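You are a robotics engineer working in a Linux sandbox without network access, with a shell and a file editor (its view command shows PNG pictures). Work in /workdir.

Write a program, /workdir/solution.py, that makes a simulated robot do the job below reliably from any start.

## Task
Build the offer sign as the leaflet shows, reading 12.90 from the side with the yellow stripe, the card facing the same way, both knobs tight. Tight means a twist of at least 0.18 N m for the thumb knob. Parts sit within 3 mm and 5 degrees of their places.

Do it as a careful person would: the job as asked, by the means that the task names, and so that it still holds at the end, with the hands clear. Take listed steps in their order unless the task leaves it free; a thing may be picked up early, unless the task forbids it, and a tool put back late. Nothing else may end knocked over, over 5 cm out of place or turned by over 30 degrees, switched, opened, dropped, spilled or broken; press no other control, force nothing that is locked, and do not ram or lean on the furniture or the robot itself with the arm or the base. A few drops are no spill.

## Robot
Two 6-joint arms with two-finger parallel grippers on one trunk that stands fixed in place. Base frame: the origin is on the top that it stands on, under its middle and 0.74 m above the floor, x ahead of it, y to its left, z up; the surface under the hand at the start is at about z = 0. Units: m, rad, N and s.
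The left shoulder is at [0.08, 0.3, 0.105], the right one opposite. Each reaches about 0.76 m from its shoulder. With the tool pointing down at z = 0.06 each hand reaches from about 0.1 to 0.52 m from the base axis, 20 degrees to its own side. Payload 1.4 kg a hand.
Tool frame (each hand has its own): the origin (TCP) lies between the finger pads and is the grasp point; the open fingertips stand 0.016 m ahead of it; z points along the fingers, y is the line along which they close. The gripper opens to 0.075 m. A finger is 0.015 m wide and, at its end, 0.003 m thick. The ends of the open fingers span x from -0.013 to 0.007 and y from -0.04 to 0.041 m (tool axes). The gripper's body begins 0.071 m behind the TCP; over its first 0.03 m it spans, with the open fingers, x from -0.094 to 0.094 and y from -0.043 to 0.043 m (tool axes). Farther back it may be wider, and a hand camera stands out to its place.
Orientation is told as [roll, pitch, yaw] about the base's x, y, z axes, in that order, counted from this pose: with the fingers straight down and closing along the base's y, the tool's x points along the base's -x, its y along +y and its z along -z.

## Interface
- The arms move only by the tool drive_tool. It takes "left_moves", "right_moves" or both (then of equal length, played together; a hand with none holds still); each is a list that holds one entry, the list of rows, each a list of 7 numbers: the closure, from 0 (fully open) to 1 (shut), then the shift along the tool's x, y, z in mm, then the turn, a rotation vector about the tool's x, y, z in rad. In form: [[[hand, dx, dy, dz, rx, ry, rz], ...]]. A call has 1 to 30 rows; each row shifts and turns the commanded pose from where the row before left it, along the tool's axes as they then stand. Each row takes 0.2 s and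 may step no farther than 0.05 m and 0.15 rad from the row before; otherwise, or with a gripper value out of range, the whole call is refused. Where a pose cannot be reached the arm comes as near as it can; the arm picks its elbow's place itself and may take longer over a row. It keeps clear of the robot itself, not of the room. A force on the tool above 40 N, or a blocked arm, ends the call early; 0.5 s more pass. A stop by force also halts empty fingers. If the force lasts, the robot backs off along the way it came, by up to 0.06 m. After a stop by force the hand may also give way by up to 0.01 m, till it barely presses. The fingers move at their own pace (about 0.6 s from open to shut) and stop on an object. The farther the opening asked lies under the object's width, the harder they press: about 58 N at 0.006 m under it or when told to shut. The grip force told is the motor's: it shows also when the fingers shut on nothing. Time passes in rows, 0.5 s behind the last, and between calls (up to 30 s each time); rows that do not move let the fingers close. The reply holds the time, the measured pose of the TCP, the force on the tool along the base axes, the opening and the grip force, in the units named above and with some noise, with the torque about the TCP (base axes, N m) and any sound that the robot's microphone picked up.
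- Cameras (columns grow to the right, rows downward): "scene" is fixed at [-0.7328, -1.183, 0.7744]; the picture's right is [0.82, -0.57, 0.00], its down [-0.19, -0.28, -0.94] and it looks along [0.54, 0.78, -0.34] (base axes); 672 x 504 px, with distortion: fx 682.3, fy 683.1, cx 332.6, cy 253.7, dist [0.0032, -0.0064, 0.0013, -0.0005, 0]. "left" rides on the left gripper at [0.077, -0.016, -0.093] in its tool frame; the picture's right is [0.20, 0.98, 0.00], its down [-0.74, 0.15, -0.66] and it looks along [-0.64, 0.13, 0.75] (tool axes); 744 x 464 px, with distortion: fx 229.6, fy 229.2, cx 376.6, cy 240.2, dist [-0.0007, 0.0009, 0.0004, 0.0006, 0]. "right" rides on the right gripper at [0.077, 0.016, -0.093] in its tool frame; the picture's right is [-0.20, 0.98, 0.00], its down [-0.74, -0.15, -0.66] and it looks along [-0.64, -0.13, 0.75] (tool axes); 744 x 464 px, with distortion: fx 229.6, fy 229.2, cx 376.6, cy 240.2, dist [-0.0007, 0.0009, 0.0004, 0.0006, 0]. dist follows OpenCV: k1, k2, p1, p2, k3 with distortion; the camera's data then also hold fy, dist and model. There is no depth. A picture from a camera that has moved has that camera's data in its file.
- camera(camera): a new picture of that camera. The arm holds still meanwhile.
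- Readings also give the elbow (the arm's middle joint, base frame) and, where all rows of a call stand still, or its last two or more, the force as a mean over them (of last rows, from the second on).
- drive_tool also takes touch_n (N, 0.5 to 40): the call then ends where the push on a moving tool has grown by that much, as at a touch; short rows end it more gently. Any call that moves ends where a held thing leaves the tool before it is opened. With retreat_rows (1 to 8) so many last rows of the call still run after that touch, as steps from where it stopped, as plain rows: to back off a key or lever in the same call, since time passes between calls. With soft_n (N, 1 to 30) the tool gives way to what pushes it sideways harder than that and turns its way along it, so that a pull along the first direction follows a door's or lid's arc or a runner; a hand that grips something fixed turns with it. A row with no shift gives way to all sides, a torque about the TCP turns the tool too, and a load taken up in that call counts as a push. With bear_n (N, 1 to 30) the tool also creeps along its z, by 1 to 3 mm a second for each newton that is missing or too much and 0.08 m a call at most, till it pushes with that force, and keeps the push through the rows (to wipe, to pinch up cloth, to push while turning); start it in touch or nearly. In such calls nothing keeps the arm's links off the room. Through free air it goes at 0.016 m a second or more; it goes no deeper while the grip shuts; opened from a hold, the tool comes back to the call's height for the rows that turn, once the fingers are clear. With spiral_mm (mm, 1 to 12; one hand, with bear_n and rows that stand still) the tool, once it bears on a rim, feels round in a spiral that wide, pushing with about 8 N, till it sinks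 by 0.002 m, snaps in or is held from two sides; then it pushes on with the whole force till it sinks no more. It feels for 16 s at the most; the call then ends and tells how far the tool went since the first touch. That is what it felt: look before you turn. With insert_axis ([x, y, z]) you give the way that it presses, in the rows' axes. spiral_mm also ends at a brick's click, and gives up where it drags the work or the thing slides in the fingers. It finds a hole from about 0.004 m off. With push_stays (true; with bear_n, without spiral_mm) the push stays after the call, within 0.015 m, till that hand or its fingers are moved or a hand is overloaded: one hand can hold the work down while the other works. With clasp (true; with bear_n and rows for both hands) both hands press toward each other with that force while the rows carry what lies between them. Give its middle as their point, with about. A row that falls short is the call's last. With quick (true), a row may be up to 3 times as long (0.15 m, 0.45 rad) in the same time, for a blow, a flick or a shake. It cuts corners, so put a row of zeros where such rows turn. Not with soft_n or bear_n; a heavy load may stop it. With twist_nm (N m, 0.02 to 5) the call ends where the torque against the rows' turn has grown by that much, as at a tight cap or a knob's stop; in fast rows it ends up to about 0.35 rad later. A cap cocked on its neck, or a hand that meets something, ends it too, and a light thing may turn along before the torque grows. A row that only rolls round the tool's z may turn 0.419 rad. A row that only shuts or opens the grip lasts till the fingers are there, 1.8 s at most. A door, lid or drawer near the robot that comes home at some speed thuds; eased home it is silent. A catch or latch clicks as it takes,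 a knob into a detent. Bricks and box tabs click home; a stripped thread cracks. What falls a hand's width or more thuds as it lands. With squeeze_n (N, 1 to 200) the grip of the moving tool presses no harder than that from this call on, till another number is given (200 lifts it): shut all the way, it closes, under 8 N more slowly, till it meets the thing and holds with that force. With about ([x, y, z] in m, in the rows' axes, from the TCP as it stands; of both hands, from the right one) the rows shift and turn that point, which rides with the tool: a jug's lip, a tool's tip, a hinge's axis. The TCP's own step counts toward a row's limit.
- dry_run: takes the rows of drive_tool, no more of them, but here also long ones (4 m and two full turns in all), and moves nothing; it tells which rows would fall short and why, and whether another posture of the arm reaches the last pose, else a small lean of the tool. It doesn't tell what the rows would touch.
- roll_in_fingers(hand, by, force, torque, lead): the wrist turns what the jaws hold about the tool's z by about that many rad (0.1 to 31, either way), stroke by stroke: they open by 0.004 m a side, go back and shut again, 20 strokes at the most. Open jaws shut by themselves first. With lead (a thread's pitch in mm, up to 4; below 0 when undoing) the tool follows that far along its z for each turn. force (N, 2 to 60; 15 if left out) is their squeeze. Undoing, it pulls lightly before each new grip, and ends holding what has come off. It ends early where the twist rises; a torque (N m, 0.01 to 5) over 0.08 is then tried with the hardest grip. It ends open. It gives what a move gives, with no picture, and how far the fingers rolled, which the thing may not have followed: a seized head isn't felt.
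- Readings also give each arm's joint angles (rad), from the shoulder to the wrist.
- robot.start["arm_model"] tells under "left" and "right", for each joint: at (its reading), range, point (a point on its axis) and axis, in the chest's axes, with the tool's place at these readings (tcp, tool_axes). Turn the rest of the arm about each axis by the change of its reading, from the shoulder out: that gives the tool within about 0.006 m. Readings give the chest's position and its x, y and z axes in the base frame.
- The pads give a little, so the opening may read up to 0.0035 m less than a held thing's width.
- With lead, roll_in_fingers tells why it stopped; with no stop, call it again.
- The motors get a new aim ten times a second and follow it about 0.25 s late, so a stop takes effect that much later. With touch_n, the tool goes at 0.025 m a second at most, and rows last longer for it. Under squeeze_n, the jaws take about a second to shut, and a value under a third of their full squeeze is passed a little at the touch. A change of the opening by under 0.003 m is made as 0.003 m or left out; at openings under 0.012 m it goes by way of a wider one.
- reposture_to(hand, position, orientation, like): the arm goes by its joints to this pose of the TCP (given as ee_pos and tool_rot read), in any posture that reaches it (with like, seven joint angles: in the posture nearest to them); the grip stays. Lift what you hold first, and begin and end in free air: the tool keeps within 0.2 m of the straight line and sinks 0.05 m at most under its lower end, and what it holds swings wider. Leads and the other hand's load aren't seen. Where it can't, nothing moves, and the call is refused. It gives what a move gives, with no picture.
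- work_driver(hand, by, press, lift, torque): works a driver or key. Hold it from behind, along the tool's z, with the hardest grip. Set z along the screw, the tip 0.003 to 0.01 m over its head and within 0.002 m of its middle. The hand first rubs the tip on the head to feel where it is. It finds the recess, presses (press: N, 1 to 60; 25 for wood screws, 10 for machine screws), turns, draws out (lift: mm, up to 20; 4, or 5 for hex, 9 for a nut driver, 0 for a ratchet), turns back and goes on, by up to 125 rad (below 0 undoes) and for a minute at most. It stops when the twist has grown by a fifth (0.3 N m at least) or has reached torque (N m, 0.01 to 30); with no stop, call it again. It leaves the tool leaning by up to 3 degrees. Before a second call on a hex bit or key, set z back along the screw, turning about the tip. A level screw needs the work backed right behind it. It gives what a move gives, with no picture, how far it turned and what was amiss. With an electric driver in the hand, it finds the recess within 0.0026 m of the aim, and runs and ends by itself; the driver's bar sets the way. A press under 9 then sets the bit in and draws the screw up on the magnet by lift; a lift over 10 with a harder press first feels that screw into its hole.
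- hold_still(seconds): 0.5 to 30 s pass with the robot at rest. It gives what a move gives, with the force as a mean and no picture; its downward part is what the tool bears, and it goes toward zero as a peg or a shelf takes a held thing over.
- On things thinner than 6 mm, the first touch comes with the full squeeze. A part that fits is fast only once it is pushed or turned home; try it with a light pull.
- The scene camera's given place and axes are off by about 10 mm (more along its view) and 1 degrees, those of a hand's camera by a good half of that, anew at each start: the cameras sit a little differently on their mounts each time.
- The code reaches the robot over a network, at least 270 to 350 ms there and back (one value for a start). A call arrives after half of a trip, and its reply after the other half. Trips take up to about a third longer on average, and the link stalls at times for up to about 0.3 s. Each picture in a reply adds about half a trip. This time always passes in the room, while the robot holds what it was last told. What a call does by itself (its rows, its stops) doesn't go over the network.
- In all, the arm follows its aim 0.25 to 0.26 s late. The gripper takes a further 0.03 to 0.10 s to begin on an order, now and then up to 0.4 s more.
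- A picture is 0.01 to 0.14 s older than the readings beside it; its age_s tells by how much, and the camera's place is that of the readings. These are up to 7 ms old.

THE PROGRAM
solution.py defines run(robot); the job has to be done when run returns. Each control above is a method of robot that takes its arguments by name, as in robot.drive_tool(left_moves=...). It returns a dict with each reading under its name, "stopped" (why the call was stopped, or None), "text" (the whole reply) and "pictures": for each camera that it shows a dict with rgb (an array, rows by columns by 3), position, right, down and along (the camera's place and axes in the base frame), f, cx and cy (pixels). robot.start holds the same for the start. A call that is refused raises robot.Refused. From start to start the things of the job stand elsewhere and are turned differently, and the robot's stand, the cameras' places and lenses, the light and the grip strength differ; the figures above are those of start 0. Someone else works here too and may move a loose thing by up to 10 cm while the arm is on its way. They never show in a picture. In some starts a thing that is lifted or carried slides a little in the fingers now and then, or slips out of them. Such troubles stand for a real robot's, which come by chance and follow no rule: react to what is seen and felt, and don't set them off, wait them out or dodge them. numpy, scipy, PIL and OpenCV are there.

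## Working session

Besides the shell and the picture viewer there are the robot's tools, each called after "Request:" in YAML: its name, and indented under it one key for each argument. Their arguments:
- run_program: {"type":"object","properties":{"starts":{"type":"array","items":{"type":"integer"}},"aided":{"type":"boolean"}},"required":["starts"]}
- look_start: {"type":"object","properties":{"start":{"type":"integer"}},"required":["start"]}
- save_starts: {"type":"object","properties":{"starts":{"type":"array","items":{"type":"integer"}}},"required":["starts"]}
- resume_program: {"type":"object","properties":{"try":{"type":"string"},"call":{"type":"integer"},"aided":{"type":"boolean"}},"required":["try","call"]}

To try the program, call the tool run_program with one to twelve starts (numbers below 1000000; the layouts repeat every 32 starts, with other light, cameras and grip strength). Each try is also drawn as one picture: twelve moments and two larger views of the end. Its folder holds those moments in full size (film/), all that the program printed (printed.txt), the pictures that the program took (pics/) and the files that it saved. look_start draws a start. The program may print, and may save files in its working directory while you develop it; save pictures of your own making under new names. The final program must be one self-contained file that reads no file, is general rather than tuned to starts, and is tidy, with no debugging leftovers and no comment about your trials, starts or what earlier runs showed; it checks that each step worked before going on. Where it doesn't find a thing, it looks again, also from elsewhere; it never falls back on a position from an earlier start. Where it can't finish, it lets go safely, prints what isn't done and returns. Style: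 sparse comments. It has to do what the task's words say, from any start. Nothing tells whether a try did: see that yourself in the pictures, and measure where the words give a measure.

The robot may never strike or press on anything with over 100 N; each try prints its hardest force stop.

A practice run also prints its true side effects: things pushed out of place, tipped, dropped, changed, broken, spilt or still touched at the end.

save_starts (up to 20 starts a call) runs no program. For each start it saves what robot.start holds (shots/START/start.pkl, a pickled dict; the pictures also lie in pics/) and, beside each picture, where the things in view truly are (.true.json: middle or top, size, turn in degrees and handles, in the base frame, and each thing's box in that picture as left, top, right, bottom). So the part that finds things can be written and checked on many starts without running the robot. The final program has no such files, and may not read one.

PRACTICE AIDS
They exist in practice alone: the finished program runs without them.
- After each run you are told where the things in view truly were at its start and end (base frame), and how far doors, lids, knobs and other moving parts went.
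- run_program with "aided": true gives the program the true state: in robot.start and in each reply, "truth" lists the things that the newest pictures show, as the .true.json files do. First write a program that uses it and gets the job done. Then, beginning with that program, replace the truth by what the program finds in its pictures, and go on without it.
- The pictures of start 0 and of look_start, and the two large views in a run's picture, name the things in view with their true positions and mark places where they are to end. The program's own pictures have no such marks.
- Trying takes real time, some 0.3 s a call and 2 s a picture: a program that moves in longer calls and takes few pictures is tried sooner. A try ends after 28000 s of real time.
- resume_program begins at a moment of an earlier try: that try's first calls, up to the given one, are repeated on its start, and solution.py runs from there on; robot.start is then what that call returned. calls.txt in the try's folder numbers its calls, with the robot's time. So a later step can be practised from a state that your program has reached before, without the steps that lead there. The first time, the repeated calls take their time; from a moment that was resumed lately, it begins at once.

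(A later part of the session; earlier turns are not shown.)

Request:
run_program:
  starts: [185,189,188,190,218,192,193,194,195,197,198,200]
  aided: true

```text
start 185: the program ran to its end; ended at 2676 s after 1175 calls; force stops 0; side effects: none; picture: runs/037_start185/film.png
truly, at the start (base frame, m): tile rail middle [0.459, 0.37, 0.007], turned -91.0 degrees; card rail middle [0.258, 0.528, 0.01], turned 156.0 degrees; top rail middle [0.58, 0.279, 0.006], turned -116.0 degrees; sign post middle [0.355, 0.206, 0.091], turned -89.0 degrees; sign post middle [0.355, 0.146, 0.091], turned -89.0 degrees; offer card middle [0.399, 0.177, 0.043], turned -89.0 degrees; figure one tile middle [0.13, -0.025, 0.025], turned 144.0 degrees; figure two tile middle [0.254, -0.062, 0.025], turned 50.0 degrees; decimal point tile middle [0.05, -0.099, 0.025], turned -88.0 degrees; figure nine tile middle [0.308, -0.255, 0.025], turned 166.0 degrees; figure zero tile middle [0.142, -0.165, 0.025], turned 154.0 degrees; thumb knob middle [0.229, 0.329, 0.01], turned -21.0 degrees; thumb knob middle [0.57, 0.458, 0.01], turned -19.0 degrees; post holder middle [0.375, 0.177, 0.012], turned -89.0 degrees; figure three tile middle [0.315, -0.2, 0.025], turned -86.0 degrees; offer sign leaflet middle [0.573, -0.15, 0.133], turned -92.0 degrees
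truly, at the end (base frame, m): tile rail middle [0.25, 0.15, 0.047], turned 90.0 degrees; card rail middle [0.25, 0.15, 0.104], turned -90.0 degrees; top rail middle [0.25, 0.15, 0.168], turned 90.0 degrees; sign post middle [0.25, 0.25, 0.099], turned -93.0 degrees; sign post middle [0.25, 0.05, 0.099], turned 177.0 degrees; offer card middle [0.25, 0.15, 0.136], turned -90.0 degrees; figure one tile middle [0.251, 0.214, 0.073], turned -90.0 degrees; figure two tile middle [0.25, 0.18, 0.073], turned -90.0 degrees; decimal point tile middle [0.25, 0.154, 0.073], turned -90.0 degrees; figure nine tile middle [0.25, 0.128, 0.073], turned -90.0 degrees; figure zero tile middle [0.249, 0.089, 0.073], turned -90.0 degrees; thumb knob middle [0.25, 0.05, 0.184], turned -41.0 degrees; thumb knob middle [0.25, 0.25, 0.184], turned -82.0 degrees; lane divider middle [0.27, -0.499, 0.026], turned -92.0 degrees; lane divider middle [0.27, -0.546, 0.026], turned -89.0 degrees; lane divider middle [0.27, -0.593, 0.026], turned -91.0 degrees
BAD []
STOP 145 stopped in row 6 (left hand): the held thing left the tool; the commanded pose is now the measured one
DONE
cpu 129 calls 1175 rss 558

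start 189: the program ran to its end; ended at 3960 s after 1722 calls; force stops 0; side effects: none; picture: runs/037_start189/film.png
truly, at the start (base frame, m): tile rail middle [0.227, 0.35, 0.007], turned -75.0 degrees; card rail middle [0.332, 0.322, 0.01], turned -99.0 degrees; top rail middle [0.425, 0.464, 0.006], turned -73.0 degrees; sign post middle [0.295, 0.114, 0.091], turned -92.0 degrees; sign post middle [0.293, 0.054, 0.091], turned -92.0 degrees; offer card middle [0.338, 0.082, 0.043], turned -92.0 degrees; figure one tile middle [0.32, -0.062, 0.025], turned 112.0 degrees; figure two tile middle [0.148, -0.24, 0.025], turned 117.0 degrees; decimal point tile middle [0.407, -0.047, 0.025], turned -90.0 degrees; figure nine tile middle [0.268, -0.186, 0.025], turned -159.0 degrees; figure zero tile middle [0.368, -0.149, 0.025], turned -27.0 degrees; thumb knob middle [0.508, 0.294, 0.01], turned 10.0 degrees; thumb knob middle [0.127, 0.432, 0.01], turned -14.0 degrees; figure three tile middle [0.265, -0.3, 0.025], turned -86.0 degrees; offer sign leaflet middle [0.574, -0.15, 0.133], turned -90.0 degrees; figure six tile middle [0.185, -0.23, 0.025], turned -92.0 degrees
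truly, at the end (base frame, m): tile rail middle [0.2, 0.05, 0.047], turned -90.0 degrees; card rail middle [0.2, 0.05, 0.104], turned 90.0 degrees; top rail middle [0.2, 0.051, 0.168], turned 90.0 degrees; sign post middle [0.2, 0.15, 0.099], turned -93.0 degrees; sign post middle [0.2, -0.05, 0.099], turned -93.0 degrees; offer card middle [0.2, 0.05, 0.136], turned -90.0 degrees; figure one tile middle [0.2, 0.114, 0.073], turned -90.0 degrees; figure two tile middle [0.2, 0.08, 0.073], turned -89.0 degrees; decimal point tile middle [0.2, 0.054, 0.073], turned -89.0 degrees; figure nine tile middle [0.2, 0.027, 0.073], turned -90.0 degrees; figure zero tile middle [0.2, -0.012, 0.073], turned -90.0 degrees; thumb knob middle [0.2, -0.05, 0.184], turned -49.0 degrees; thumb knob middle [0.2, 0.15, 0.184], turned 135.0 degrees; lane divider middle [0.22, -0.599, 0.026], turned -92.0 degrees; lane divider middle [0.22, -0.646, 0.026], turned -89.0 degrees; violet price fence middle [0.33, -0.615, 0.026], turned -90.0 degrees
BAD []
DONE
cpu 205 calls 1722 rss 627

start 188: the program ran to its end; ended at 2633 s after 1172 calls; force stops 0; side effects: none; picture: runs/037_start188/film.png
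truly, at the start (base frame, m): tile rail middle [0.197, 0.155, 0.007], turned 6.0 degrees; card rail middle [0.402, 0.255, 0.01], turned -83.0 degrees; top rail middle [0.57, 0.098, 0.006], turned 137.0 degrees; sign post middle [0.385, 0.017, 0.091], turned -84.0 degrees; sign post middle [0.391, -0.043, 0.091], turned -84.0 degrees; offer card middle [0.432, -0.008, 0.043], turned -84.0 degrees; figure one tile middle [0.345, -0.329, 0.025], turned -74.0 degrees; figure two tile middle [0.098, -0.111, 0.025], turned -35.0 degrees; decimal point tile middle [0.421, -0.293, 0.025], turned -130.0 degrees; figure nine tile middle [0.253, -0.266, 0.025], turned 24.0 degrees; figure zero tile middle [0.174, -0.378, 0.025], turned 27.0 degrees; thumb knob middle [0.08, 0.002, 0.01], turned 11.0 degrees; thumb knob middle [0.201, 0.226, 0.01], turned -142.0 degrees; figure three tile middle [0.315, -0.4, 0.025], turned -86.0 degrees; figure six tile middle [0.235, -0.33, 0.025], turned -92.0 degrees; offer sign leaflet middle [0.616, -0.279, 0.133], turned -94.0 degrees
truly, at the end (base frame, m): tile rail middle [0.25, -0.05, 0.047], turned 90.0 degrees; card rail middle [0.25, -0.05, 0.104], turned -90.0 degrees; top rail middle [0.25, -0.05, 0.168], turned 90.0 degrees; sign post middle [0.25, 0.05, 0.099], turned -92.0 degrees; sign post middle [0.25, -0.15, 0.099], turned -93.0 degrees; offer card middle [0.25, -0.05, 0.136], turned -90.0 degrees; figure one tile middle [0.251, 0.014, 0.073], turned -90.0 degrees; figure two tile middle [0.25, -0.02, 0.073], turned -90.0 degrees; decimal point tile middle [0.25, -0.046, 0.073], turned -91.0 degrees; figure nine tile middle [0.25, -0.073, 0.073], turned -91.0 degrees; figure zero tile middle [0.25, -0.109, 0.073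], turned -90.0 degrees; thumb knob middle [0.25, -0.15, 0.184], turned -127.0 degrees; thumb knob middle [0.25, 0.05, 0.184], turned -123.0 degrees; figure three tile middle [0.315, -0.4, 0.025], turned -86.0 degrees; figure six tile middle [0.235, -0.33, 0.025], turned -92.0 degrees; lane divider middle [0.27, -0.699, 0.026], turned -92.0 degrees
BAD []
DONE
cpu 137 calls 1172 rss 515

start 190: the program ran to its end; ended at 2541 s after 1100 calls; force stops 0; side effects: none; picture: runs/037_start190/film.png
truly, at the start (base frame, m): tile rail middle [0.098, 0.071, 0.007], turned -34.0 degrees; card rail middle [0.242, 0.111, 0.01], turned -60.0 degrees; top rail middle [0.287, 0.223, 0.006], turned 139.0 degrees; sign post middle [0.404, -0.053, 0.091], turned -46.0 degrees; sign post middle [0.446, -0.096, 0.091], turned -46.0 degrees; offer card middle [0.456, -0.044, 0.043], turned -46.0 degrees; figure one tile middle [0.35, -0.351, 0.025], turned 175.0 degrees; figure two tile middle [0.494, -0.003, 0.025], turned 99.0 degrees; decimal point tile middle [0.611, -0.266, 0.025], turned -125.0 degrees; figure nine tile middle [0.71, -0.404, 0.025], turned -63.0 degrees; figure zero tile middle [0.529, -0.23, 0.025], turned -13.0 degrees; thumb knob middle [0.243, -0.01, 0.01], turned 125.0 degrees; thumb knob middle [0.083, -0.149, 0.01], turned -48.0 degrees; sign base middle [0.354, -0.212, 0.018], turned -45.0 degrees; figure six tile middle [0.541, -0.421, 0.025], turned -47.0 degrees; post holder middle [0.439, -0.061, 0.012], turned -46.0 degrees
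truly, at the end (base frame, m): tile rail middle [0.354, -0.212, 0.047], turned -45.0 degrees; card rail middle [0.354, -0.212, 0.104], turned 135.0 degrees; top rail middle [0.354, -0.211, 0.168], turned -45.0 degrees; sign post middle [0.283, -0.141, 0.099], turned -47.0 degrees; sign post middle [0.424, -0.283, 0.099], turned -48.0 degrees; offer card middle [0.354, -0.212, 0.136], turned -45.0 degrees; figure one tile middle [0.308, -0.167, 0.073], turned -45.0 degrees; figure two tile middle [0.332, -0.191, 0.073], turned -45.0 degrees; decimal point tile middle [0.351, -0.209, 0.073], turned -45.0 degrees; figure nine tile middle [0.369, -0.228, 0.073], turned -45.0 degrees; figure zero tile middle [0.397, -0.255, 0.073], turned -45.0 degrees; thumb knob middle [0.424, -0.283, 0.184], turned 11.0 degrees; thumb knob middle [0.283, -0.142, 0.184], turned 154.0 degrees
BAD []
DONE
cpu 144 calls 1100 rss 517

start 218: the program ran to its end; ended at 2485 s after 1099 calls; force stops 0; side effects: none; picture: runs/037_start218/film.png
truly, at the start (base frame, m): tile rail middle [0.244, 0.203, 0.007], turned -77.0 degrees; card rail middle [0.329, 0.152, 0.01], turned 100.0 degrees; top rail middle [0.496, 0.078, 0.006], turned -37.0 degrees; sign post middle [0.385, -0.11, 0.091], turned -90.0 degrees; sign post middle [0.385, -0.17, 0.091], turned -90.0 degrees; offer card middle [0.429, -0.14, 0.043], turned -90.0 degrees; figure one tile middle [0.144, -0.467, 0.025], turned 107.0 degrees; figure two tile middle [0.13, -0.398, 0.025], turned 153.0 degrees; decimal point tile middle [0.4, -0.309, 0.025], turned -58.0 degrees; figure nine tile middle [0.493, -0.141, 0.025], turned -140.0 degrees; figure zero tile middle [0.333, -0.245, 0.025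], turned 112.0 degrees; thumb knob middle [0.116, 0.166, 0.01], turned -128.0 degrees; thumb knob middle [0.15, -0.089, 0.01], turned -24.0 degrees; post holder middle [0.405, -0.14, 0.012], turned -90.0 degrees; offer sign leaflet middle [0.625, -0.297, 0.133], turned -90.0 degrees; figure six tile middle [0.235, -0.43, 0.025], turned -92.0 degrees
truly, at the end (base frame, m): tile rail middle [0.25, -0.15, 0.047], turned -90.0 degrees; card rail middle [0.25, -0.15, 0.104], turned 90.0 degrees; top rail middle [0.251, -0.149, 0.168], turned -90.0 degrees; sign post middle [0.25, -0.05, 0.099], turned -3.0 degrees; sign post middle [0.25, -0.25, 0.099], turned -92.0 degrees; offer card middle [0.25, -0.15, 0.136], turned -90.0 degrees; figure one tile middle [0.25, -0.086, 0.073], turned -91.0 degrees; figure two tile middle [0.25, -0.119, 0.073], turned -90.0 degrees; decimal point tile middle [0.25, -0.145, 0.073], turned -90.0 degrees; figure nine tile middle [0.25, -0.172, 0.073], turned -90.0 degrees; figure zero tile middle [0.25, -0.21, 0.073], turned -90.0 degrees; thumb knob middle [0.25, -0.05, 0.184], turned -61.0 degrees; thumb knob middle [0.25, -0.25, 0.184], turned -37.0 degrees; figure six tile middle [0.235, -0.43, 0.025], turned -92.0 degrees; figure three tile middle [0.315, -0.5, 0.025], turned -86.0 degrees
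BAD []
DONE
cpu 120 calls 1099 rss 491

start 192: the program ran to its end; ended at 2582 s after 1127 calls; force stops 0; side effects: none; picture: runs/037_start192/film.png
truly, at the start (base frame, m): tile rail middle [0.095, 0.544, 0.007], turned 16.0 degrees; card rail middle [0.18, 0.656, 0.01], turned -18.0 degrees; top rail middle [0.5, 0.671, 0.006], turned 72.0 degrees; sign post middle [0.352, 0.439, 0.091], turned -97.0 degrees; sign post middle [0.345, 0.38, 0.091], turned -97.0 degrees; offer card middle [0.392, 0.404, 0.043], turned -97.0 degrees; figure one tile middle [0.356, 0.094, 0.025], turned -168.0 degrees; figure two tile middle [0.43, -0.028, 0.025], turned 53.0 degrees; decimal point tile middle [0.352, 0.26, 0.025], turned 64.0 degrees; figure nine tile middle [0.163, 0.193, 0.025], turned 140.0 degrees; figure zero tile middle [0.3, 0.112, 0.025], turned -31.0 degrees; thumb knob middle [0.46, 0.388, 0.01], turned 172.0 degrees; violet price fence middle [0.38, -0.315, 0.026], turned -90.0 degrees; aloe price fence middle [0.42, -0.315, 0.026], turned -90.0 degrees; peach price fence middle [0.46, -0.315, 0.026], turned -90.0 degrees; slotted plate holder middle [0.42, -0.36, 0.008], turned -90.0 degrees
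truly, at the end (base frame, m): tile rail middle [0.25, 0.35, 0.047], turned -90.0 degrees; card rail middle [0.25, 0.35, 0.104], turned -90.0 degrees; top rail middle [0.25, 0.35, 0.168], turned 90.0 degrees; sign post middle [0.25, 0.45, 0.099], turned -93.0 degrees; sign post middle [0.25, 0.25, 0.099], turned -93.0 degrees; offer card middle [0.25, 0.35, 0.136], turned -90.0 degrees; figure one tile middle [0.251, 0.414, 0.073], turned -90.0 degrees; figure two tile middle [0.25, 0.381, 0.073], turned -91.0 degrees; decimal point tile middle [0.25, 0.354, 0.073], turned -90.0 degrees; figure nine tile middle [0.25, 0.327, 0.073], turned -91.0 degrees; figure zero tile middle [0.25, 0.289, 0.073], turned -90.0 degrees; thumb knob middle [0.25, 0.25, 0.184], turned 112.0 degrees; thumb knob middle [0.25, 0.45, 0.184], turned -159.0 degrees; lane divider middle [0.27, -0.393, 0.026], turned -91.0 degrees; back stop middle [0.38, -0.425, 0.048], turned -90.0 degrees; lane divider middle [0.27, -0.346, 0.026], turned -89.0 degrees
BAD []
DONE
cpu 117 calls 1127 rss 530

start 193: the program ran to its end; ended at 2461 s after 1099 calls; force stops 0; side effects: none; picture: runs/037_start193/film.png
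truly, at the start (base frame, m): tile rail middle [0.493, 0.174, 0.007], turned 86.0 degrees; card rail middle [0.317, 0.245, 0.01], turned -54.0 degrees; top rail middle [0.435, 0.208, 0.006], turned -86.0 degrees; sign post middle [0.425, -0.038, 0.091], turned -87.0 degrees; sign post middle [0.429, -0.098, 0.091], turned -87.0 degrees; offer card middle [0.471, -0.066, 0.043], turned -87.0 degrees; figure one tile middle [0.267, -0.393, 0.025], turned -148.0 degrees; figure two tile middle [0.353, -0.216, 0.025], turned -6.0 degrees; decimal point tile middle [0.239, -0.23, 0.025], turned -120.0 degrees; figure nine tile middle [0.425, -0.326, 0.025], turned -134.0 degrees; figure zero tile middle [0.395, -0.381, 0.025], turned 13.0 degrees; thumb knob middle [0.154, 0.312, 0.01], turned -22.0 degrees; thumb knob middle [0.083, 0.077, 0.01], turned 121.0 degrees; figure three tile middle [0.315, -0.4, 0.025], turned -86.0 degrees; figure six tile middle [0.235, -0.33, 0.025], turned -92.0 degrees; offer sign leaflet middle [0.618, -0.289, 0.133], turned -88.0 degrees
truly, at the end (base frame, m): tile rail middle [0.25, -0.05, 0.047], turned 90.0 degrees; card rail middle [0.25, -0.05, 0.104], turned -90.0 degrees; top rail middle [0.25, -0.05, 0.168], turned -90.0 degrees; sign post middle [0.25, 0.05, 0.099], turned -93.0 degrees; sign post middle [0.25, -0.15, 0.099], turned -93.0 degrees; offer card middle [0.25, -0.05, 0.136], turned -90.0 degrees; figure one tile middle [0.25, 0.014, 0.073], turned -90.0 degrees; figure two tile middle [0.25, -0.019, 0.073], turned -90.0 degrees; decimal point tile middle [0.25, -0.045, 0.073], turned -90.0 degrees; figure nine tile middle [0.25, -0.072, 0.073], turned -90.0 degrees; figure zero tile middle [0.25, -0.11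, 0.073], turned -90.0 degrees; thumb knob middle [0.25, 0.05, 0.184], turned 88.0 degrees; thumb knob middle [0.25, -0.15, 0.184], turned 159.0 degrees; figure three tile middle [0.315, -0.4, 0.025], turned -86.0 degrees; figure six tile middle [0.235, -0.33, 0.025], turned -92.0 degrees; lane divider middle [0.27, -0.699, 0.026], turned -92.0 degrees
BAD []
DONE
cpu 125 calls 1099 rss 504

start 194: the program ran to its end; ended at 2711 s after 1146 calls; force stops 0; side effects: none; picture: runs/037_start194/film.png
truly, at the start (base frame, m): tile rail middle [0.295, 0.691, 0.007], turned -102.0 degrees; card rail middle [0.365, 0.658, 0.01], turned -93.0 degrees; top rail middle [0.569, 0.515, 0.006], turned 91.0 degrees; sign post middle [0.373, 0.361, 0.091], turned -79.0 degrees; sign post middle [0.384, 0.302, 0.091], turned -79.0 degrees; offer card middle [0.422, 0.34, 0.043], turned -79.0 degrees; figure one tile middle [0.111, 0.118, 0.025], turned 41.0 degrees; figure two tile middle [0.269, 0.176, 0.025], turned -81.0 degrees; decimal point tile middle [0.336, 0.171, 0.025], turned -129.0 degrees; figure nine tile middle [0.238, 0.12, 0.025], turned 6.0 degrees; figure zero tile middle [0.356, 0.091, 0.025], turned -36.0 degrees; thumb knob middle [0.199, 0.657, 0.01], turned 163.0 degrees; violet price fence middle [0.38, -0.315, 0.026], turned -90.0 degrees; aloe price fence middle [0.42, -0.315, 0.026], turned -90.0 degrees; peach price fence middle [0.46, -0.315, 0.026], turned -90.0 degrees; slotted plate holder middle [0.42, -0.36, 0.008], turned -90.0 degrees
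truly, at the end (base frame, m): tile rail middle [0.25, 0.35, 0.047], turned -90.0 degrees; card rail middle [0.25, 0.35, 0.104], turned -90.0 degrees; top rail middle [0.25, 0.35, 0.168], turned -90.0 degrees; sign post middle [0.25, 0.45, 0.099], turned -92.0 degrees; sign post middle [0.25, 0.25, 0.099], turned -93.0 degrees; offer card middle [0.25, 0.351, 0.136], turned -90.0 degrees; figure one tile middle [0.251, 0.413, 0.073], turned -90.0 degrees; figure two tile middle [0.25, 0.38, 0.073], turned -91.0 degrees; decimal point tile middle [0.25, 0.354, 0.073], turned -91.0 degrees; figure nine tile middle [0.25, 0.327, 0.073], turned -90.0 degrees; figure zero tile middle [0.25, 0.289, 0.073], turned -90.0 degrees; thumb knob middle [0.25, 0.25, 0.184], turned 67.0 degrees; thumb knob middle [0.25, 0.45, 0.184], turned 115.0 degrees; lane divider middle [0.27, -0.393, 0.026], turned -91.0 degrees; sign base middle [0.25, 0.35, 0.018], turned -90.0 degrees; back stop middle [0.38, -0.425, 0.048], turned -90.0 degrees
BAD []
DONE
cpu 121 calls 1146 rss 494

start 195: the program ran to its end; ended at 2591 s after 1123 calls; force stops 0; side effects: none; picture: runs/037_start195/film.png
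truly, at the start (base frame, m): tile rail middle [0.268, 0.278, 0.007], turned -75.0 degrees; card rail middle [0.539, 0.199, 0.01], turned 96.0 degrees; top rail middle [0.447, 0.23, 0.006], turned -89.0 degrees; sign post middle [0.346, -0.096, 0.091], turned -90.0 degrees; offer card middle [0.39, -0.066, 0.043], turned -90.0 degrees; figure one tile middle [0.358, -0.338, 0.025], turned 155.0 degrees; figure two tile middle [0.345, -0.221, 0.025], turned 46.0 degrees; decimal point tile middle [0.248, -0.215, 0.025], turned 107.0 degrees; figure nine tile middle [0.156, -0.058, 0.025], turned -154.0 degrees; figure zero tile middle [0.158, -0.355, 0.025], turned -30.0 degrees; thumb knob middle [0.346, 0.162, 0.01], turned -123.0 degrees; thumb knob middle [0.135, 0.084, 0.01], turned -125.0 degrees; figure three tile middle [0.315, -0.4, 0.025], turned -86.0 degrees; figure six tile middle [0.235, -0.33, 0.025], turned -92.0 degrees; offer sign leaflet middle [0.596, -0.219, 0.133], turned -93.0 degrees; post holder middle [0.366, -0.066, 0.012], turned -90.0 degrees
truly, at the end (base frame, m): tile rail middle [0.25, -0.05, 0.047], turned -90.0 degrees; card rail middle [0.25, -0.05, 0.104], turned 90.0 degrees; top rail middle [0.251, -0.05, 0.168], turned -90.0 degrees; sign post middle [0.25, 0.05, 0.099], turned -92.0 degrees; sign post middle [0.25, -0.15, 0.099], turned -93.0 degrees; offer card middle [0.25, -0.05, 0.136], turned -90.0 degrees; figure one tile middle [0.25, 0.013, 0.073], turned -90.0 degrees; figure two tile middle [0.25, -0.02, 0.073], turned -89.0 degrees; decimal point tile middle [0.25, -0.047, 0.073], turned -90.0 degrees; figure nine tile middle [0.25, -0.073, 0.073], turned -90.0 degrees; figure zero tile middle [0.25, -0.111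, 0.073], turned -90.0 degrees; thumb knob middle [0.25, 0.05, 0.184], turned -149.0 degrees; thumb knob middle [0.25, -0.15, 0.184], turned 147.0 degrees; figure three tile middle [0.315, -0.4, 0.025], turned -86.0 degrees; figure six tile middle [0.235, -0.33, 0.025], turned -92.0 degrees; lane divider middle [0.27, -0.699, 0.026], turned -92.0 degrees
BAD []
DONE
cpu 137 calls 1123 rss 519

start 197: the program ran to its end; ended at 2529 s after 1157 calls; force stops 0; side effects: none; picture: runs/037_start197/film.png
truly, at the start (base frame, m): tile rail middle [0.249, 0.413, 0.007], turned -98.0 degrees; card rail middle [0.364, 0.359, 0.01], turned -93.0 degrees; top rail middle [0.539, 0.287, 0.006], turned 92.0 degrees; sign post middle [0.425, 0.181, 0.091], turned -87.0 degrees; sign post middle [0.428, 0.122, 0.091], turned -87.0 degrees; offer card middle [0.47, 0.154, 0.043], turned -87.0 degrees; figure one tile middle [0.417, -0.077, 0.025], turned -86.0 degrees; figure two tile middle [0.346, -0.096, 0.025], turned -159.0 degrees; decimal point tile middle [0.362, -0.189, 0.025], turned 140.0 degrees; figure nine tile middle [0.239, -0.304, 0.025], turned 149.0 degrees; figure zero tile middle [0.259, -0.115, 0.025], turned 91.0 degrees; thumb knob middle [0.475, 0.39, 0.01], turned -116.0 degrees; thumb knob middle [0.425, 0.384, 0.01], turned -93.0 degrees; figure three tile middle [0.315, -0.25, 0.025], turned -86.0 degrees; post holder middle [0.446, 0.153, 0.012], turned -87.0 degrees; figure six tile middle [0.235, -0.18, 0.025], turned -92.0 degrees
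truly, at the end (base frame, m): tile rail middle [0.25, 0.1, 0.047], turned 90.0 degrees; card rail middle [0.25, 0.1, 0.104], turned 90.0 degrees; top rail middle [0.25, 0.1, 0.168], turned 90.0 degrees; sign post middle [0.25, 0.2, 0.099], turned -92.0 degrees; sign post middle [0.25, 0.0, 0.099], turned 177.0 degrees; offer card middle [0.25, 0.1, 0.136], turned -90.0 degrees; figure one tile middle [0.25, 0.162, 0.073], turned -89.0 degrees; figure two tile middle [0.25, 0.128, 0.073], turned -90.0 degrees; decimal point tile middle [0.25, 0.102, 0.073], turned -90.0 degrees; figure nine tile middle [0.25, 0.075, 0.073], turned -90.0 degrees; figure zero tile middle [0.249, 0.039, 0.073], turned -90.0 degrees; thumb knob middle [0.25, 0.2, 0.184], turned 177.0 degrees; thumb knob middle [0.25, 0.0, 0.184], turned 173.0 degrees; lane divider middle [0.27, -0.549, 0.026], turned -92.0 degrees; lane divider middle [0.27, -0.596, 0.026], turned -89.0 degrees; lane divider middle [0.27, -0.643, 0.026], turned -91.0 degrees
BAD []
DONE
cpu 130 calls 1157 rss 493

start 198: the program ran to its end; ended at 843 s after 276 calls; force stops 0; side effects: none; picture: runs/037_start198/film.png
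truly, at the start (base frame, m): tile rail middle [0.445, 0.396, 0.007], turned 115.0 degrees; card rail middle [0.579, 0.257, 0.01], turned -135.0 degrees; top rail middle [0.647, 0.254, 0.006], turned -135.0 degrees; sign post middle [0.463, 0.066, 0.091], turned -156.0 degrees; sign post middle [0.408, 0.042, 0.091], turned -156.0 degrees; offer card middle [0.453, 0.013, 0.043], turned -156.0 degrees; figure one tile middle [0.327, -0.047, 0.025], turned -168.0 degrees; figure two tile middle [0.147, -0.151, 0.025], turned 74.0 degrees; decimal point tile middle [0.223, -0.065, 0.025], turned 7.0 degrees; figure nine tile middle [0.282, -0.203, 0.025], turned -162.0 degrees; figure zero tile middle [0.045, 0.079, 0.025], turned 19.0 degrees; thumb knob middle [0.677, -0.011, 0.01], turned 120.0 degrees; thumb knob middle [0.45, 0.24, 0.01], turned 6.0 degrees; offer sign leaflet middle [0.392, -0.289, 0.133], turned -135.0 degrees; sign base middle [0.283, 0.141, 0.018], turned -135.0 degrees; post holder middle [0.443, 0.035, 0.012], turned -156.0 degrees
truly, at the end (base frame, m): tile rail middle [0.283, 0.142, 0.047], turned 45.0 degrees; card rail middle [0.579, 0.257, 0.01], turned -135.0 degrees; top rail middle [0.647, 0.254, 0.006], turned -135.0 degrees; sign post middle [0.353, 0.212, 0.099], turned -135.0 degrees; sign post middle [0.212, 0.071, 0.099], turned -135.0 degrees; offer card middle [0.453, 0.013, 0.043], turned -157.0 degrees; figure one tile middle [0.327, -0.047, 0.025], turned -168.0 degrees; figure two tile middle [0.147, -0.151, 0.025], turned 74.0 degrees; decimal point tile middle [0.223, -0.065, 0.025], turned 7.0 degrees; figure nine tile middle [0.282, -0.203, 0.025], turned -162.0 degrees; figure zero tile middle [0.045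, 0.079, 0.025], turned 19.0 degrees; thumb knob middle [0.677, -0.011, 0.01], turned 120.0 degrees; thumb knob middle [0.45, 0.24, 0.01], turned 6.0 degrees; offer sign leaflet middle [0.392, -0.289, 0.133], turned -135.0 degrees; peach price fence middle [-0.039, -0.477, 0.026], turned -135.0 degrees; aloe price fence middle [-0.067, -0.449, 0.026], turned -135.0 degrees
BAD []
FAILED in the price Failure('the tile . could not be fitted')
cpu 353 calls 276 rss 520

start 200: the program ran to its end; ended at 2295 s after 971 calls; force stops 0; side effects: none; picture: runs/037_start200/film.png
truly, at the start (base frame, m): tile rail middle [0.272, 0.263, 0.007], turned -93.0 degrees; card rail middle [0.347, 0.169, 0.01], turned -85.0 degrees; top rail middle [0.438, 0.156, 0.006], turned 107.0 degrees; sign post middle [0.311, -0.062, 0.091], turned -84.0 degrees; sign post middle [0.317, -0.122, 0.091], turned -84.0 degrees; offer card middle [0.358, -0.087, 0.043], turned -84.0 degrees; figure one tile middle [0.268, -0.344, 0.025], turned -1.0 degrees; figure two tile middle [0.169, -0.421, 0.025], turned -117.0 degrees; decimal point tile middle [0.43, -0.155, 0.025], turned -135.0 degrees; figure nine tile middle [0.25, -0.282, 0.025], turned -3.0 degrees; figure zero tile middle [0.376, -0.275, 0.025], turned 56.0 degrees; thumb knob middle [0.126, 0.114, 0.01], turned 169.0 degrees; thumb knob middle [0.207, 0.196, 0.01], turned -17.0 degrees; offer sign leaflet middle [0.578, -0.256, 0.133], turned -90.0 degrees; figure three tile middle [0.265, -0.4, 0.025], turned -86.0 degrees; figure six tile middle [0.185, -0.33, 0.025], turned -92.0 degrees
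truly, at the end (base frame, m): tile rail middle [0.2, -0.05, 0.047], turned 90.0 degrees; card rail middle [0.2, -0.05, 0.104], turned -90.0 degrees; top rail middle [0.201, -0.05, 0.168], turned 90.0 degrees; sign post middle [0.2, 0.05, 0.099], turned -2.0 degrees; sign post middle [0.2, -0.15, 0.099], turned -90.0 degrees; offer card middle [0.2, -0.05, 0.136], turned -90.0 degrees; figure one tile middle [0.201, 0.015, 0.073], turned -90.0 degrees; figure two tile middle [0.2, -0.018, 0.073], turned -90.0 degrees; decimal point tile middle [0.199, -0.045, 0.073], turned -90.0 degrees; figure nine tile middle [0.2, -0.071, 0.073], turned -90.0 degrees; figure zero tile middle [0.2, -0.111, 0.073], turned -91.0 degrees; thumb knob middle [0.2, 0.05, 0.184], turned -127.0 degrees; figure three tile middle [0.265, -0.4, 0.025], turned -86.0 degrees; figure six tile middle [0.185, -0.33, 0.025], turned -92.0 degrees; lane divider middle [0.22, -0.699, 0.026], turned -92.0 degrees; violet price fence middle [0.33, -0.715, 0.026], turned -90.0 degrees
BAD []
STOP 865 stopped in row 25 (right hand): the held thing left the tool; the commanded pose is now the measured one
FAILED in the knobs OutOfReach('the knob is out of reach')
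cpu 201 calls 971 rss 510
```

```bash
cd /workdir; grep -v ODD runs/037_start198/log.txt | awk '/===== the price/,0' | cut -c1-170 | head -50; echo; grep -v ODD runs/037_start200/log.txt | awk '/===== the knobs/,0' | cut -c1-190 | tail -60
```

```text
===== the price call 260 cpu 61 clock 593.7
 260 plan [1.3782 1.     1.     0.    ] tile . bel [189.2, 104.6, 24.9] tilt [1.1, 0.3] yaw 141.9 err [1.1, 1.4, -0.1] -0.1 t0
 264 trouble: no free way for the left arm None tile . bel [189.2, 104.6, 24.9] tilt [1.1, 0.3] yaw 141.9 err [1.1, 1.4, -0.1] -0.1 t0
 264 plan [0.377 1.    0.    0.   ] tile . bel [189.2, 104.6, 24.9] tilt [1.1, 0.3] yaw 141.9 err [1.1, 1.4, -0.1] -0.1 t0
 265 trouble: no free way for the left arm None tile . bel [189.2, 104.6, 24.9] tilt [1.1, 0.3] yaw 141.9 err [1.1, 1.4, -0.1] -0.1 t0
 265 plan [ 0.3013 -1.      0.      0.    ] tile . bel [189.2, 104.6, 24.9] tilt [1.1, 0.3] yaw 141.9 err [1.1, 1.4, -0.1] -0.1 t0
 265 trouble: no free way for the left arm None tile . bel [189.2, 104.6, 24.9] tilt [1.1, 0.3] yaw 141.9 err [1.1, 1.4, -0.1] -0.1 t0
 265 plan [0.3786 1.     0.     0.    ] tile . bel [189.2, 104.6, 24.9] tilt [1.1, 0.3] yaw 141.9 err [1.1, 1.4, -0.1] -0.1 t0
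 266 trouble: no free way for the left arm None tile . bel [189.2, 104.6, 24.9] tilt [1.1, 0.3] yaw 141.9 err [1.1, 1.4, -0.1] -0.1 t0
 266 plan [0.464 1.    0.    0.   ] tile . bel [189.2, 104.6, 24.9] tilt [1.1, 0.3] yaw 141.9 err [1.1, 1.4, -0.1] -0.1 t0
 267 trouble: no free way for the left arm None tile . bel [189.2, 104.6, 24.9] tilt [1.1, 0.3] yaw 141.9 err [1.1, 1.4, -0.1] -0.1 t0
 267 plan [ 0.3788 -1.      0.      0.    ] tile . bel [189.2, 104.6, 24.9] tilt [1.1, 0.3] yaw 141.9 err [1.1, 1.4, -0.1] -0.1 t0
 267 trouble: no free way for the left arm None tile . bel [189.2, 104.6, 24.9] tilt [1.1, 0.3] yaw 141.9 err [1.1, 1.4, -0.1] -0.1 t0
 267 plan [0.6534 1.     0.     0.    ] tile . bel [189.2, 104.6, 24.9] tilt [1.1, 0.3] yaw 141.9 err [1.1, 1.4, -0.1] -0.1 t0
 268 trouble: no free way for the left arm None tile . bel [189.2, 104.6, 24.9] tilt [1.1, 0.3] yaw 141.9 err [1.1, 1.4, -0.1] -0.1 t0
 269 plan [ 0.7293 -1.      0.      0.    ] tile . bel [189.2, 104.6, 24.9] tilt [1.1, 0.3] yaw 141.9 err [1.1, 1.4, -0.1] -0.1 t0
 269 trouble: no free way for the left arm None tile . bel [189.2, 104.6, 24.9] tilt [1.1, 0.3] yaw 141.9 err [1.1, 1.4, -0.1] -0.1 t0
 269 plan [ 0.7832 -1.      0.      0.    ] tile . bel [189.2, 104.6, 24.9] tilt [1.1, 0.3] yaw 141.9 err [1.1, 1.4, -0.1] -0.1 t0
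 269 trouble: no free way for the left arm None tile . bel [189.2, 104.6, 24.9] tilt [1.1, 0.3] yaw 141.9 err [1.1, 1.4, -0.1] -0.1 t0
 269 plan [1.2615 1.     0.     0.    ] tile . bel [189.2, 104.6, 24.9] tilt [1.1, 0.3] yaw 141.9 err [1.1, 1.4, -0.1] -0.1 t0
 270 trouble: no free way for the left arm None tile . bel [189.2, 104.6, 24.9] tilt [1.1, 0.3] yaw 141.9 err [1.1, 1.4, -0.1] -0.1 t0
 270 plan [ 1.088 -1.     0.     0.   ] tile . bel [189.2, 104.6, 24.9] tilt [1.1, 0.3] yaw 141.9 err [1.1, 1.4, -0.1] -0.1 t0
 270 trouble: no free way for the left arm None tile . bel [189.2, 104.6, 24.9] tilt [1.1, 0.3] yaw 141.9 err [1.1, 1.4, -0.1] -0.1 t0
 270 plan [ 1.1416 -1.      0.      0.    ] tile . bel [189.2, 104.6, 24.9] tilt [1.1, 0.3] yaw 141.9 err [1.1, 1.4, -0.1] -0.1 t0
 270 trouble: no free way for the left arm None tile . bel [189.2, 104.6, 24.9] tilt [1.1, 0.3] yaw 141.9 err [1.1, 1.4, -0.1] -0.1 t0
 270 plan [1.2986 1.     0.     0.    ] tile . bel [189.2, 104.6, 24.9] tilt [1.1, 0.3] yaw 141.9 err [1.1, 1.4, -0.1] -0.1 t0
 271 trouble: no free way for the left arm None tile . bel [189.2, 104.6, 24.9] tilt [1.1, 0.3] yaw 141.9 err [1.1, 1.4, -0.1] -0.1 t0
 271 plan [ 1.3239 -1.      0.      0.    ] tile . bel [189.2, 104.6, 24.9] tilt [1.1, 0.3] yaw 141.9 err [1.1, 1.4, -0.1] -0.1 t0
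 271 trouble: no free way for the left arm None tile . bel [189.2, 104.6, 24.9] tilt [1.1, 0.3] yaw 141.9 err [1.1, 1.4, -0.1] -0.1 t0
Traceback (most recent call last):
  File "solution.py", line 3130, in drive_steps
    step();dump(job,'s%d.pkl'%k,None if k==0 else 3)
    ~~~~^^
  File "solution.py", line 2928, in fit_tiles
    self.install(tile, seats)
    ~~~~~~~~~~~~^^^^^^^^^^^^^
  File "solution.py", line 2891, in install
    raise Failure(f"the {thing.name} could not be fitted")
<run_path>.Failure: the tile . could not be fitted


 793 twist 0.04
 797 turn 4.9 None knob bel [-98.6, 1.4, 188.1] tilt [-7.6, -14.9] yaw -139.2 err [1.4, 1.4, 3.1] 22.8 t0
 800 twist 0.01
 801 twist 0.05
 802 twist -0.01
 803 twist 0.02
 807 turn 5.3 None knob bel [-98.6, 1.4, 187.1] tilt [-7.5, -14.8] yaw -139.2 err [1.4, 1.4, 2.1] -32.2 t0
 811 twist -0.02
 812 twist 0.01
 813 twist 0.02
 814 twist -0.0
 818 turn 5.6 None knob bel [-98.6, 1.4, 187.0] tilt [-7.8, -14.7] yaw -139.2 err [1.4, 1.4, 3.0] 1.8 t0
 821 twist -0.0
 822 twist 0.01
 823 twist -0.0
 824 twist 0.02
 828 turn 6.0 None knob bel [-98.5, 1.4, 186.8] tilt [-7.9, -14.7] yaw -139.2 err [1.5, 1.4, 2.8] 36.8 t0
 830 twist 0.02
 831 twist 0.03
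 832 twist 0.05
 833 twist -0.02
 837 turn 6.3 None knob bel [-98.5, 1.4, 187.0] tilt [-8.2, -14.7] yaw -139.2 err [1.5, 1.4, 3.0] -23.2 t0
 839 twist 0.16
 840 twist 0.26
 841 twist 0.24
 842 twist 0.26
 843 twist 0.29
 844 twist 0.33
 847 turned None knob bel [-98.5, 1.4, 187.0] tilt [-8.2, -14.7] yaw -139.2 err [1.5, 1.4, 3.0] -12.2 t0
 848 plan [ 0.3298 -1.      1.      0.    ] knob bel [-164.9, -73.9, 9.5] tilt [-4.5, -8.8] yaw 152.4 err [-0.9, 0.1, -0.5] -16.6 t0
 852 check [0.6] knob bel [-164.9, -73.9, 9.5] tilt [-4.7, -8.7] yaw 152.0 err [-0.9, 0.1, -0.5] -17.0 t0
 854 check [0.6] knob bel [-164.9, -73.9, 9.5] tilt [-4.8, -8.7] yaw 151.5 err [-0.9, 0.1, -0.5] -17.5 t0
 856 at None knob bel [-164.9, -73.9, 9.5] tilt [-5.3, -8.5] yaw 151.7 err [-0.9, 0.1, -0.5] -17.3 t0
 859 residual [-0.0041 -0.002  -0.0022]
 860 residual [-0.0004 -0.0008 -0.0005]
 861 gap 0.0266
 863 lifted None knob bel [-164.3, -72.2, 30.5] tilt [-57.1, -7.6] yaw 151.4 err [-0.3, 0.8, 0.5] -17.6 t1 hand [-0.5, 0.9, 12.6]
 866 trouble: the knob is not where it was None knob bel [-100.9, 27.6, 277.2] tilt [218.2, -73.4] yaw 105.4
 866 trouble: the knob is not where it was None knob bel [-100.9, 27.6, 277.2] tilt [218.2, -73.4] yaw 105.4
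 884 guess 0.2912
 899 guess 0.3713
 899 rummage [0.252 0.021 0.014] [0.1037 0.7419]
 927 guess 0.2577
 927 rummage [ 0.032 -0.215  0.013] [0.2792 0.2896]
 960 guess 0.2398
 960 hit knob [ 0.185 -0.313  0.01 ] 0.45
 969 found None knob bel [262.5, -5.6, 12.6] tilt [-665.5, -141.3] yaw -78.1
 969 plan None knob bel [262.5, -5.6, 12.6] tilt [-665.5, -141.3] yaw -78.1
 969 plan None knob bel [262.5, -5.6, 12.6] tilt [-665.5, -141.3] yaw -78.1
Traceback (most recent call last):
  File "solution.py", line 3130, in drive_steps
    step();dump(job,'s%d.pkl'%k,None if k==0 else 3)
    ~~~~^^
  File "solution.py", line 2920, in fit_pair
    self.install(thing, seats_at(self.base, x))
    ~~~~~~~~~~~~^^^^^^^^^^^^^^^^^^^^^^^^^^^^^^^
  File "solution.py", line 2886, in install
    raise OutOfReach(f"the {thing.name} is out of reach")
<run_path>.OutOfReach: the knob is out of reach
```

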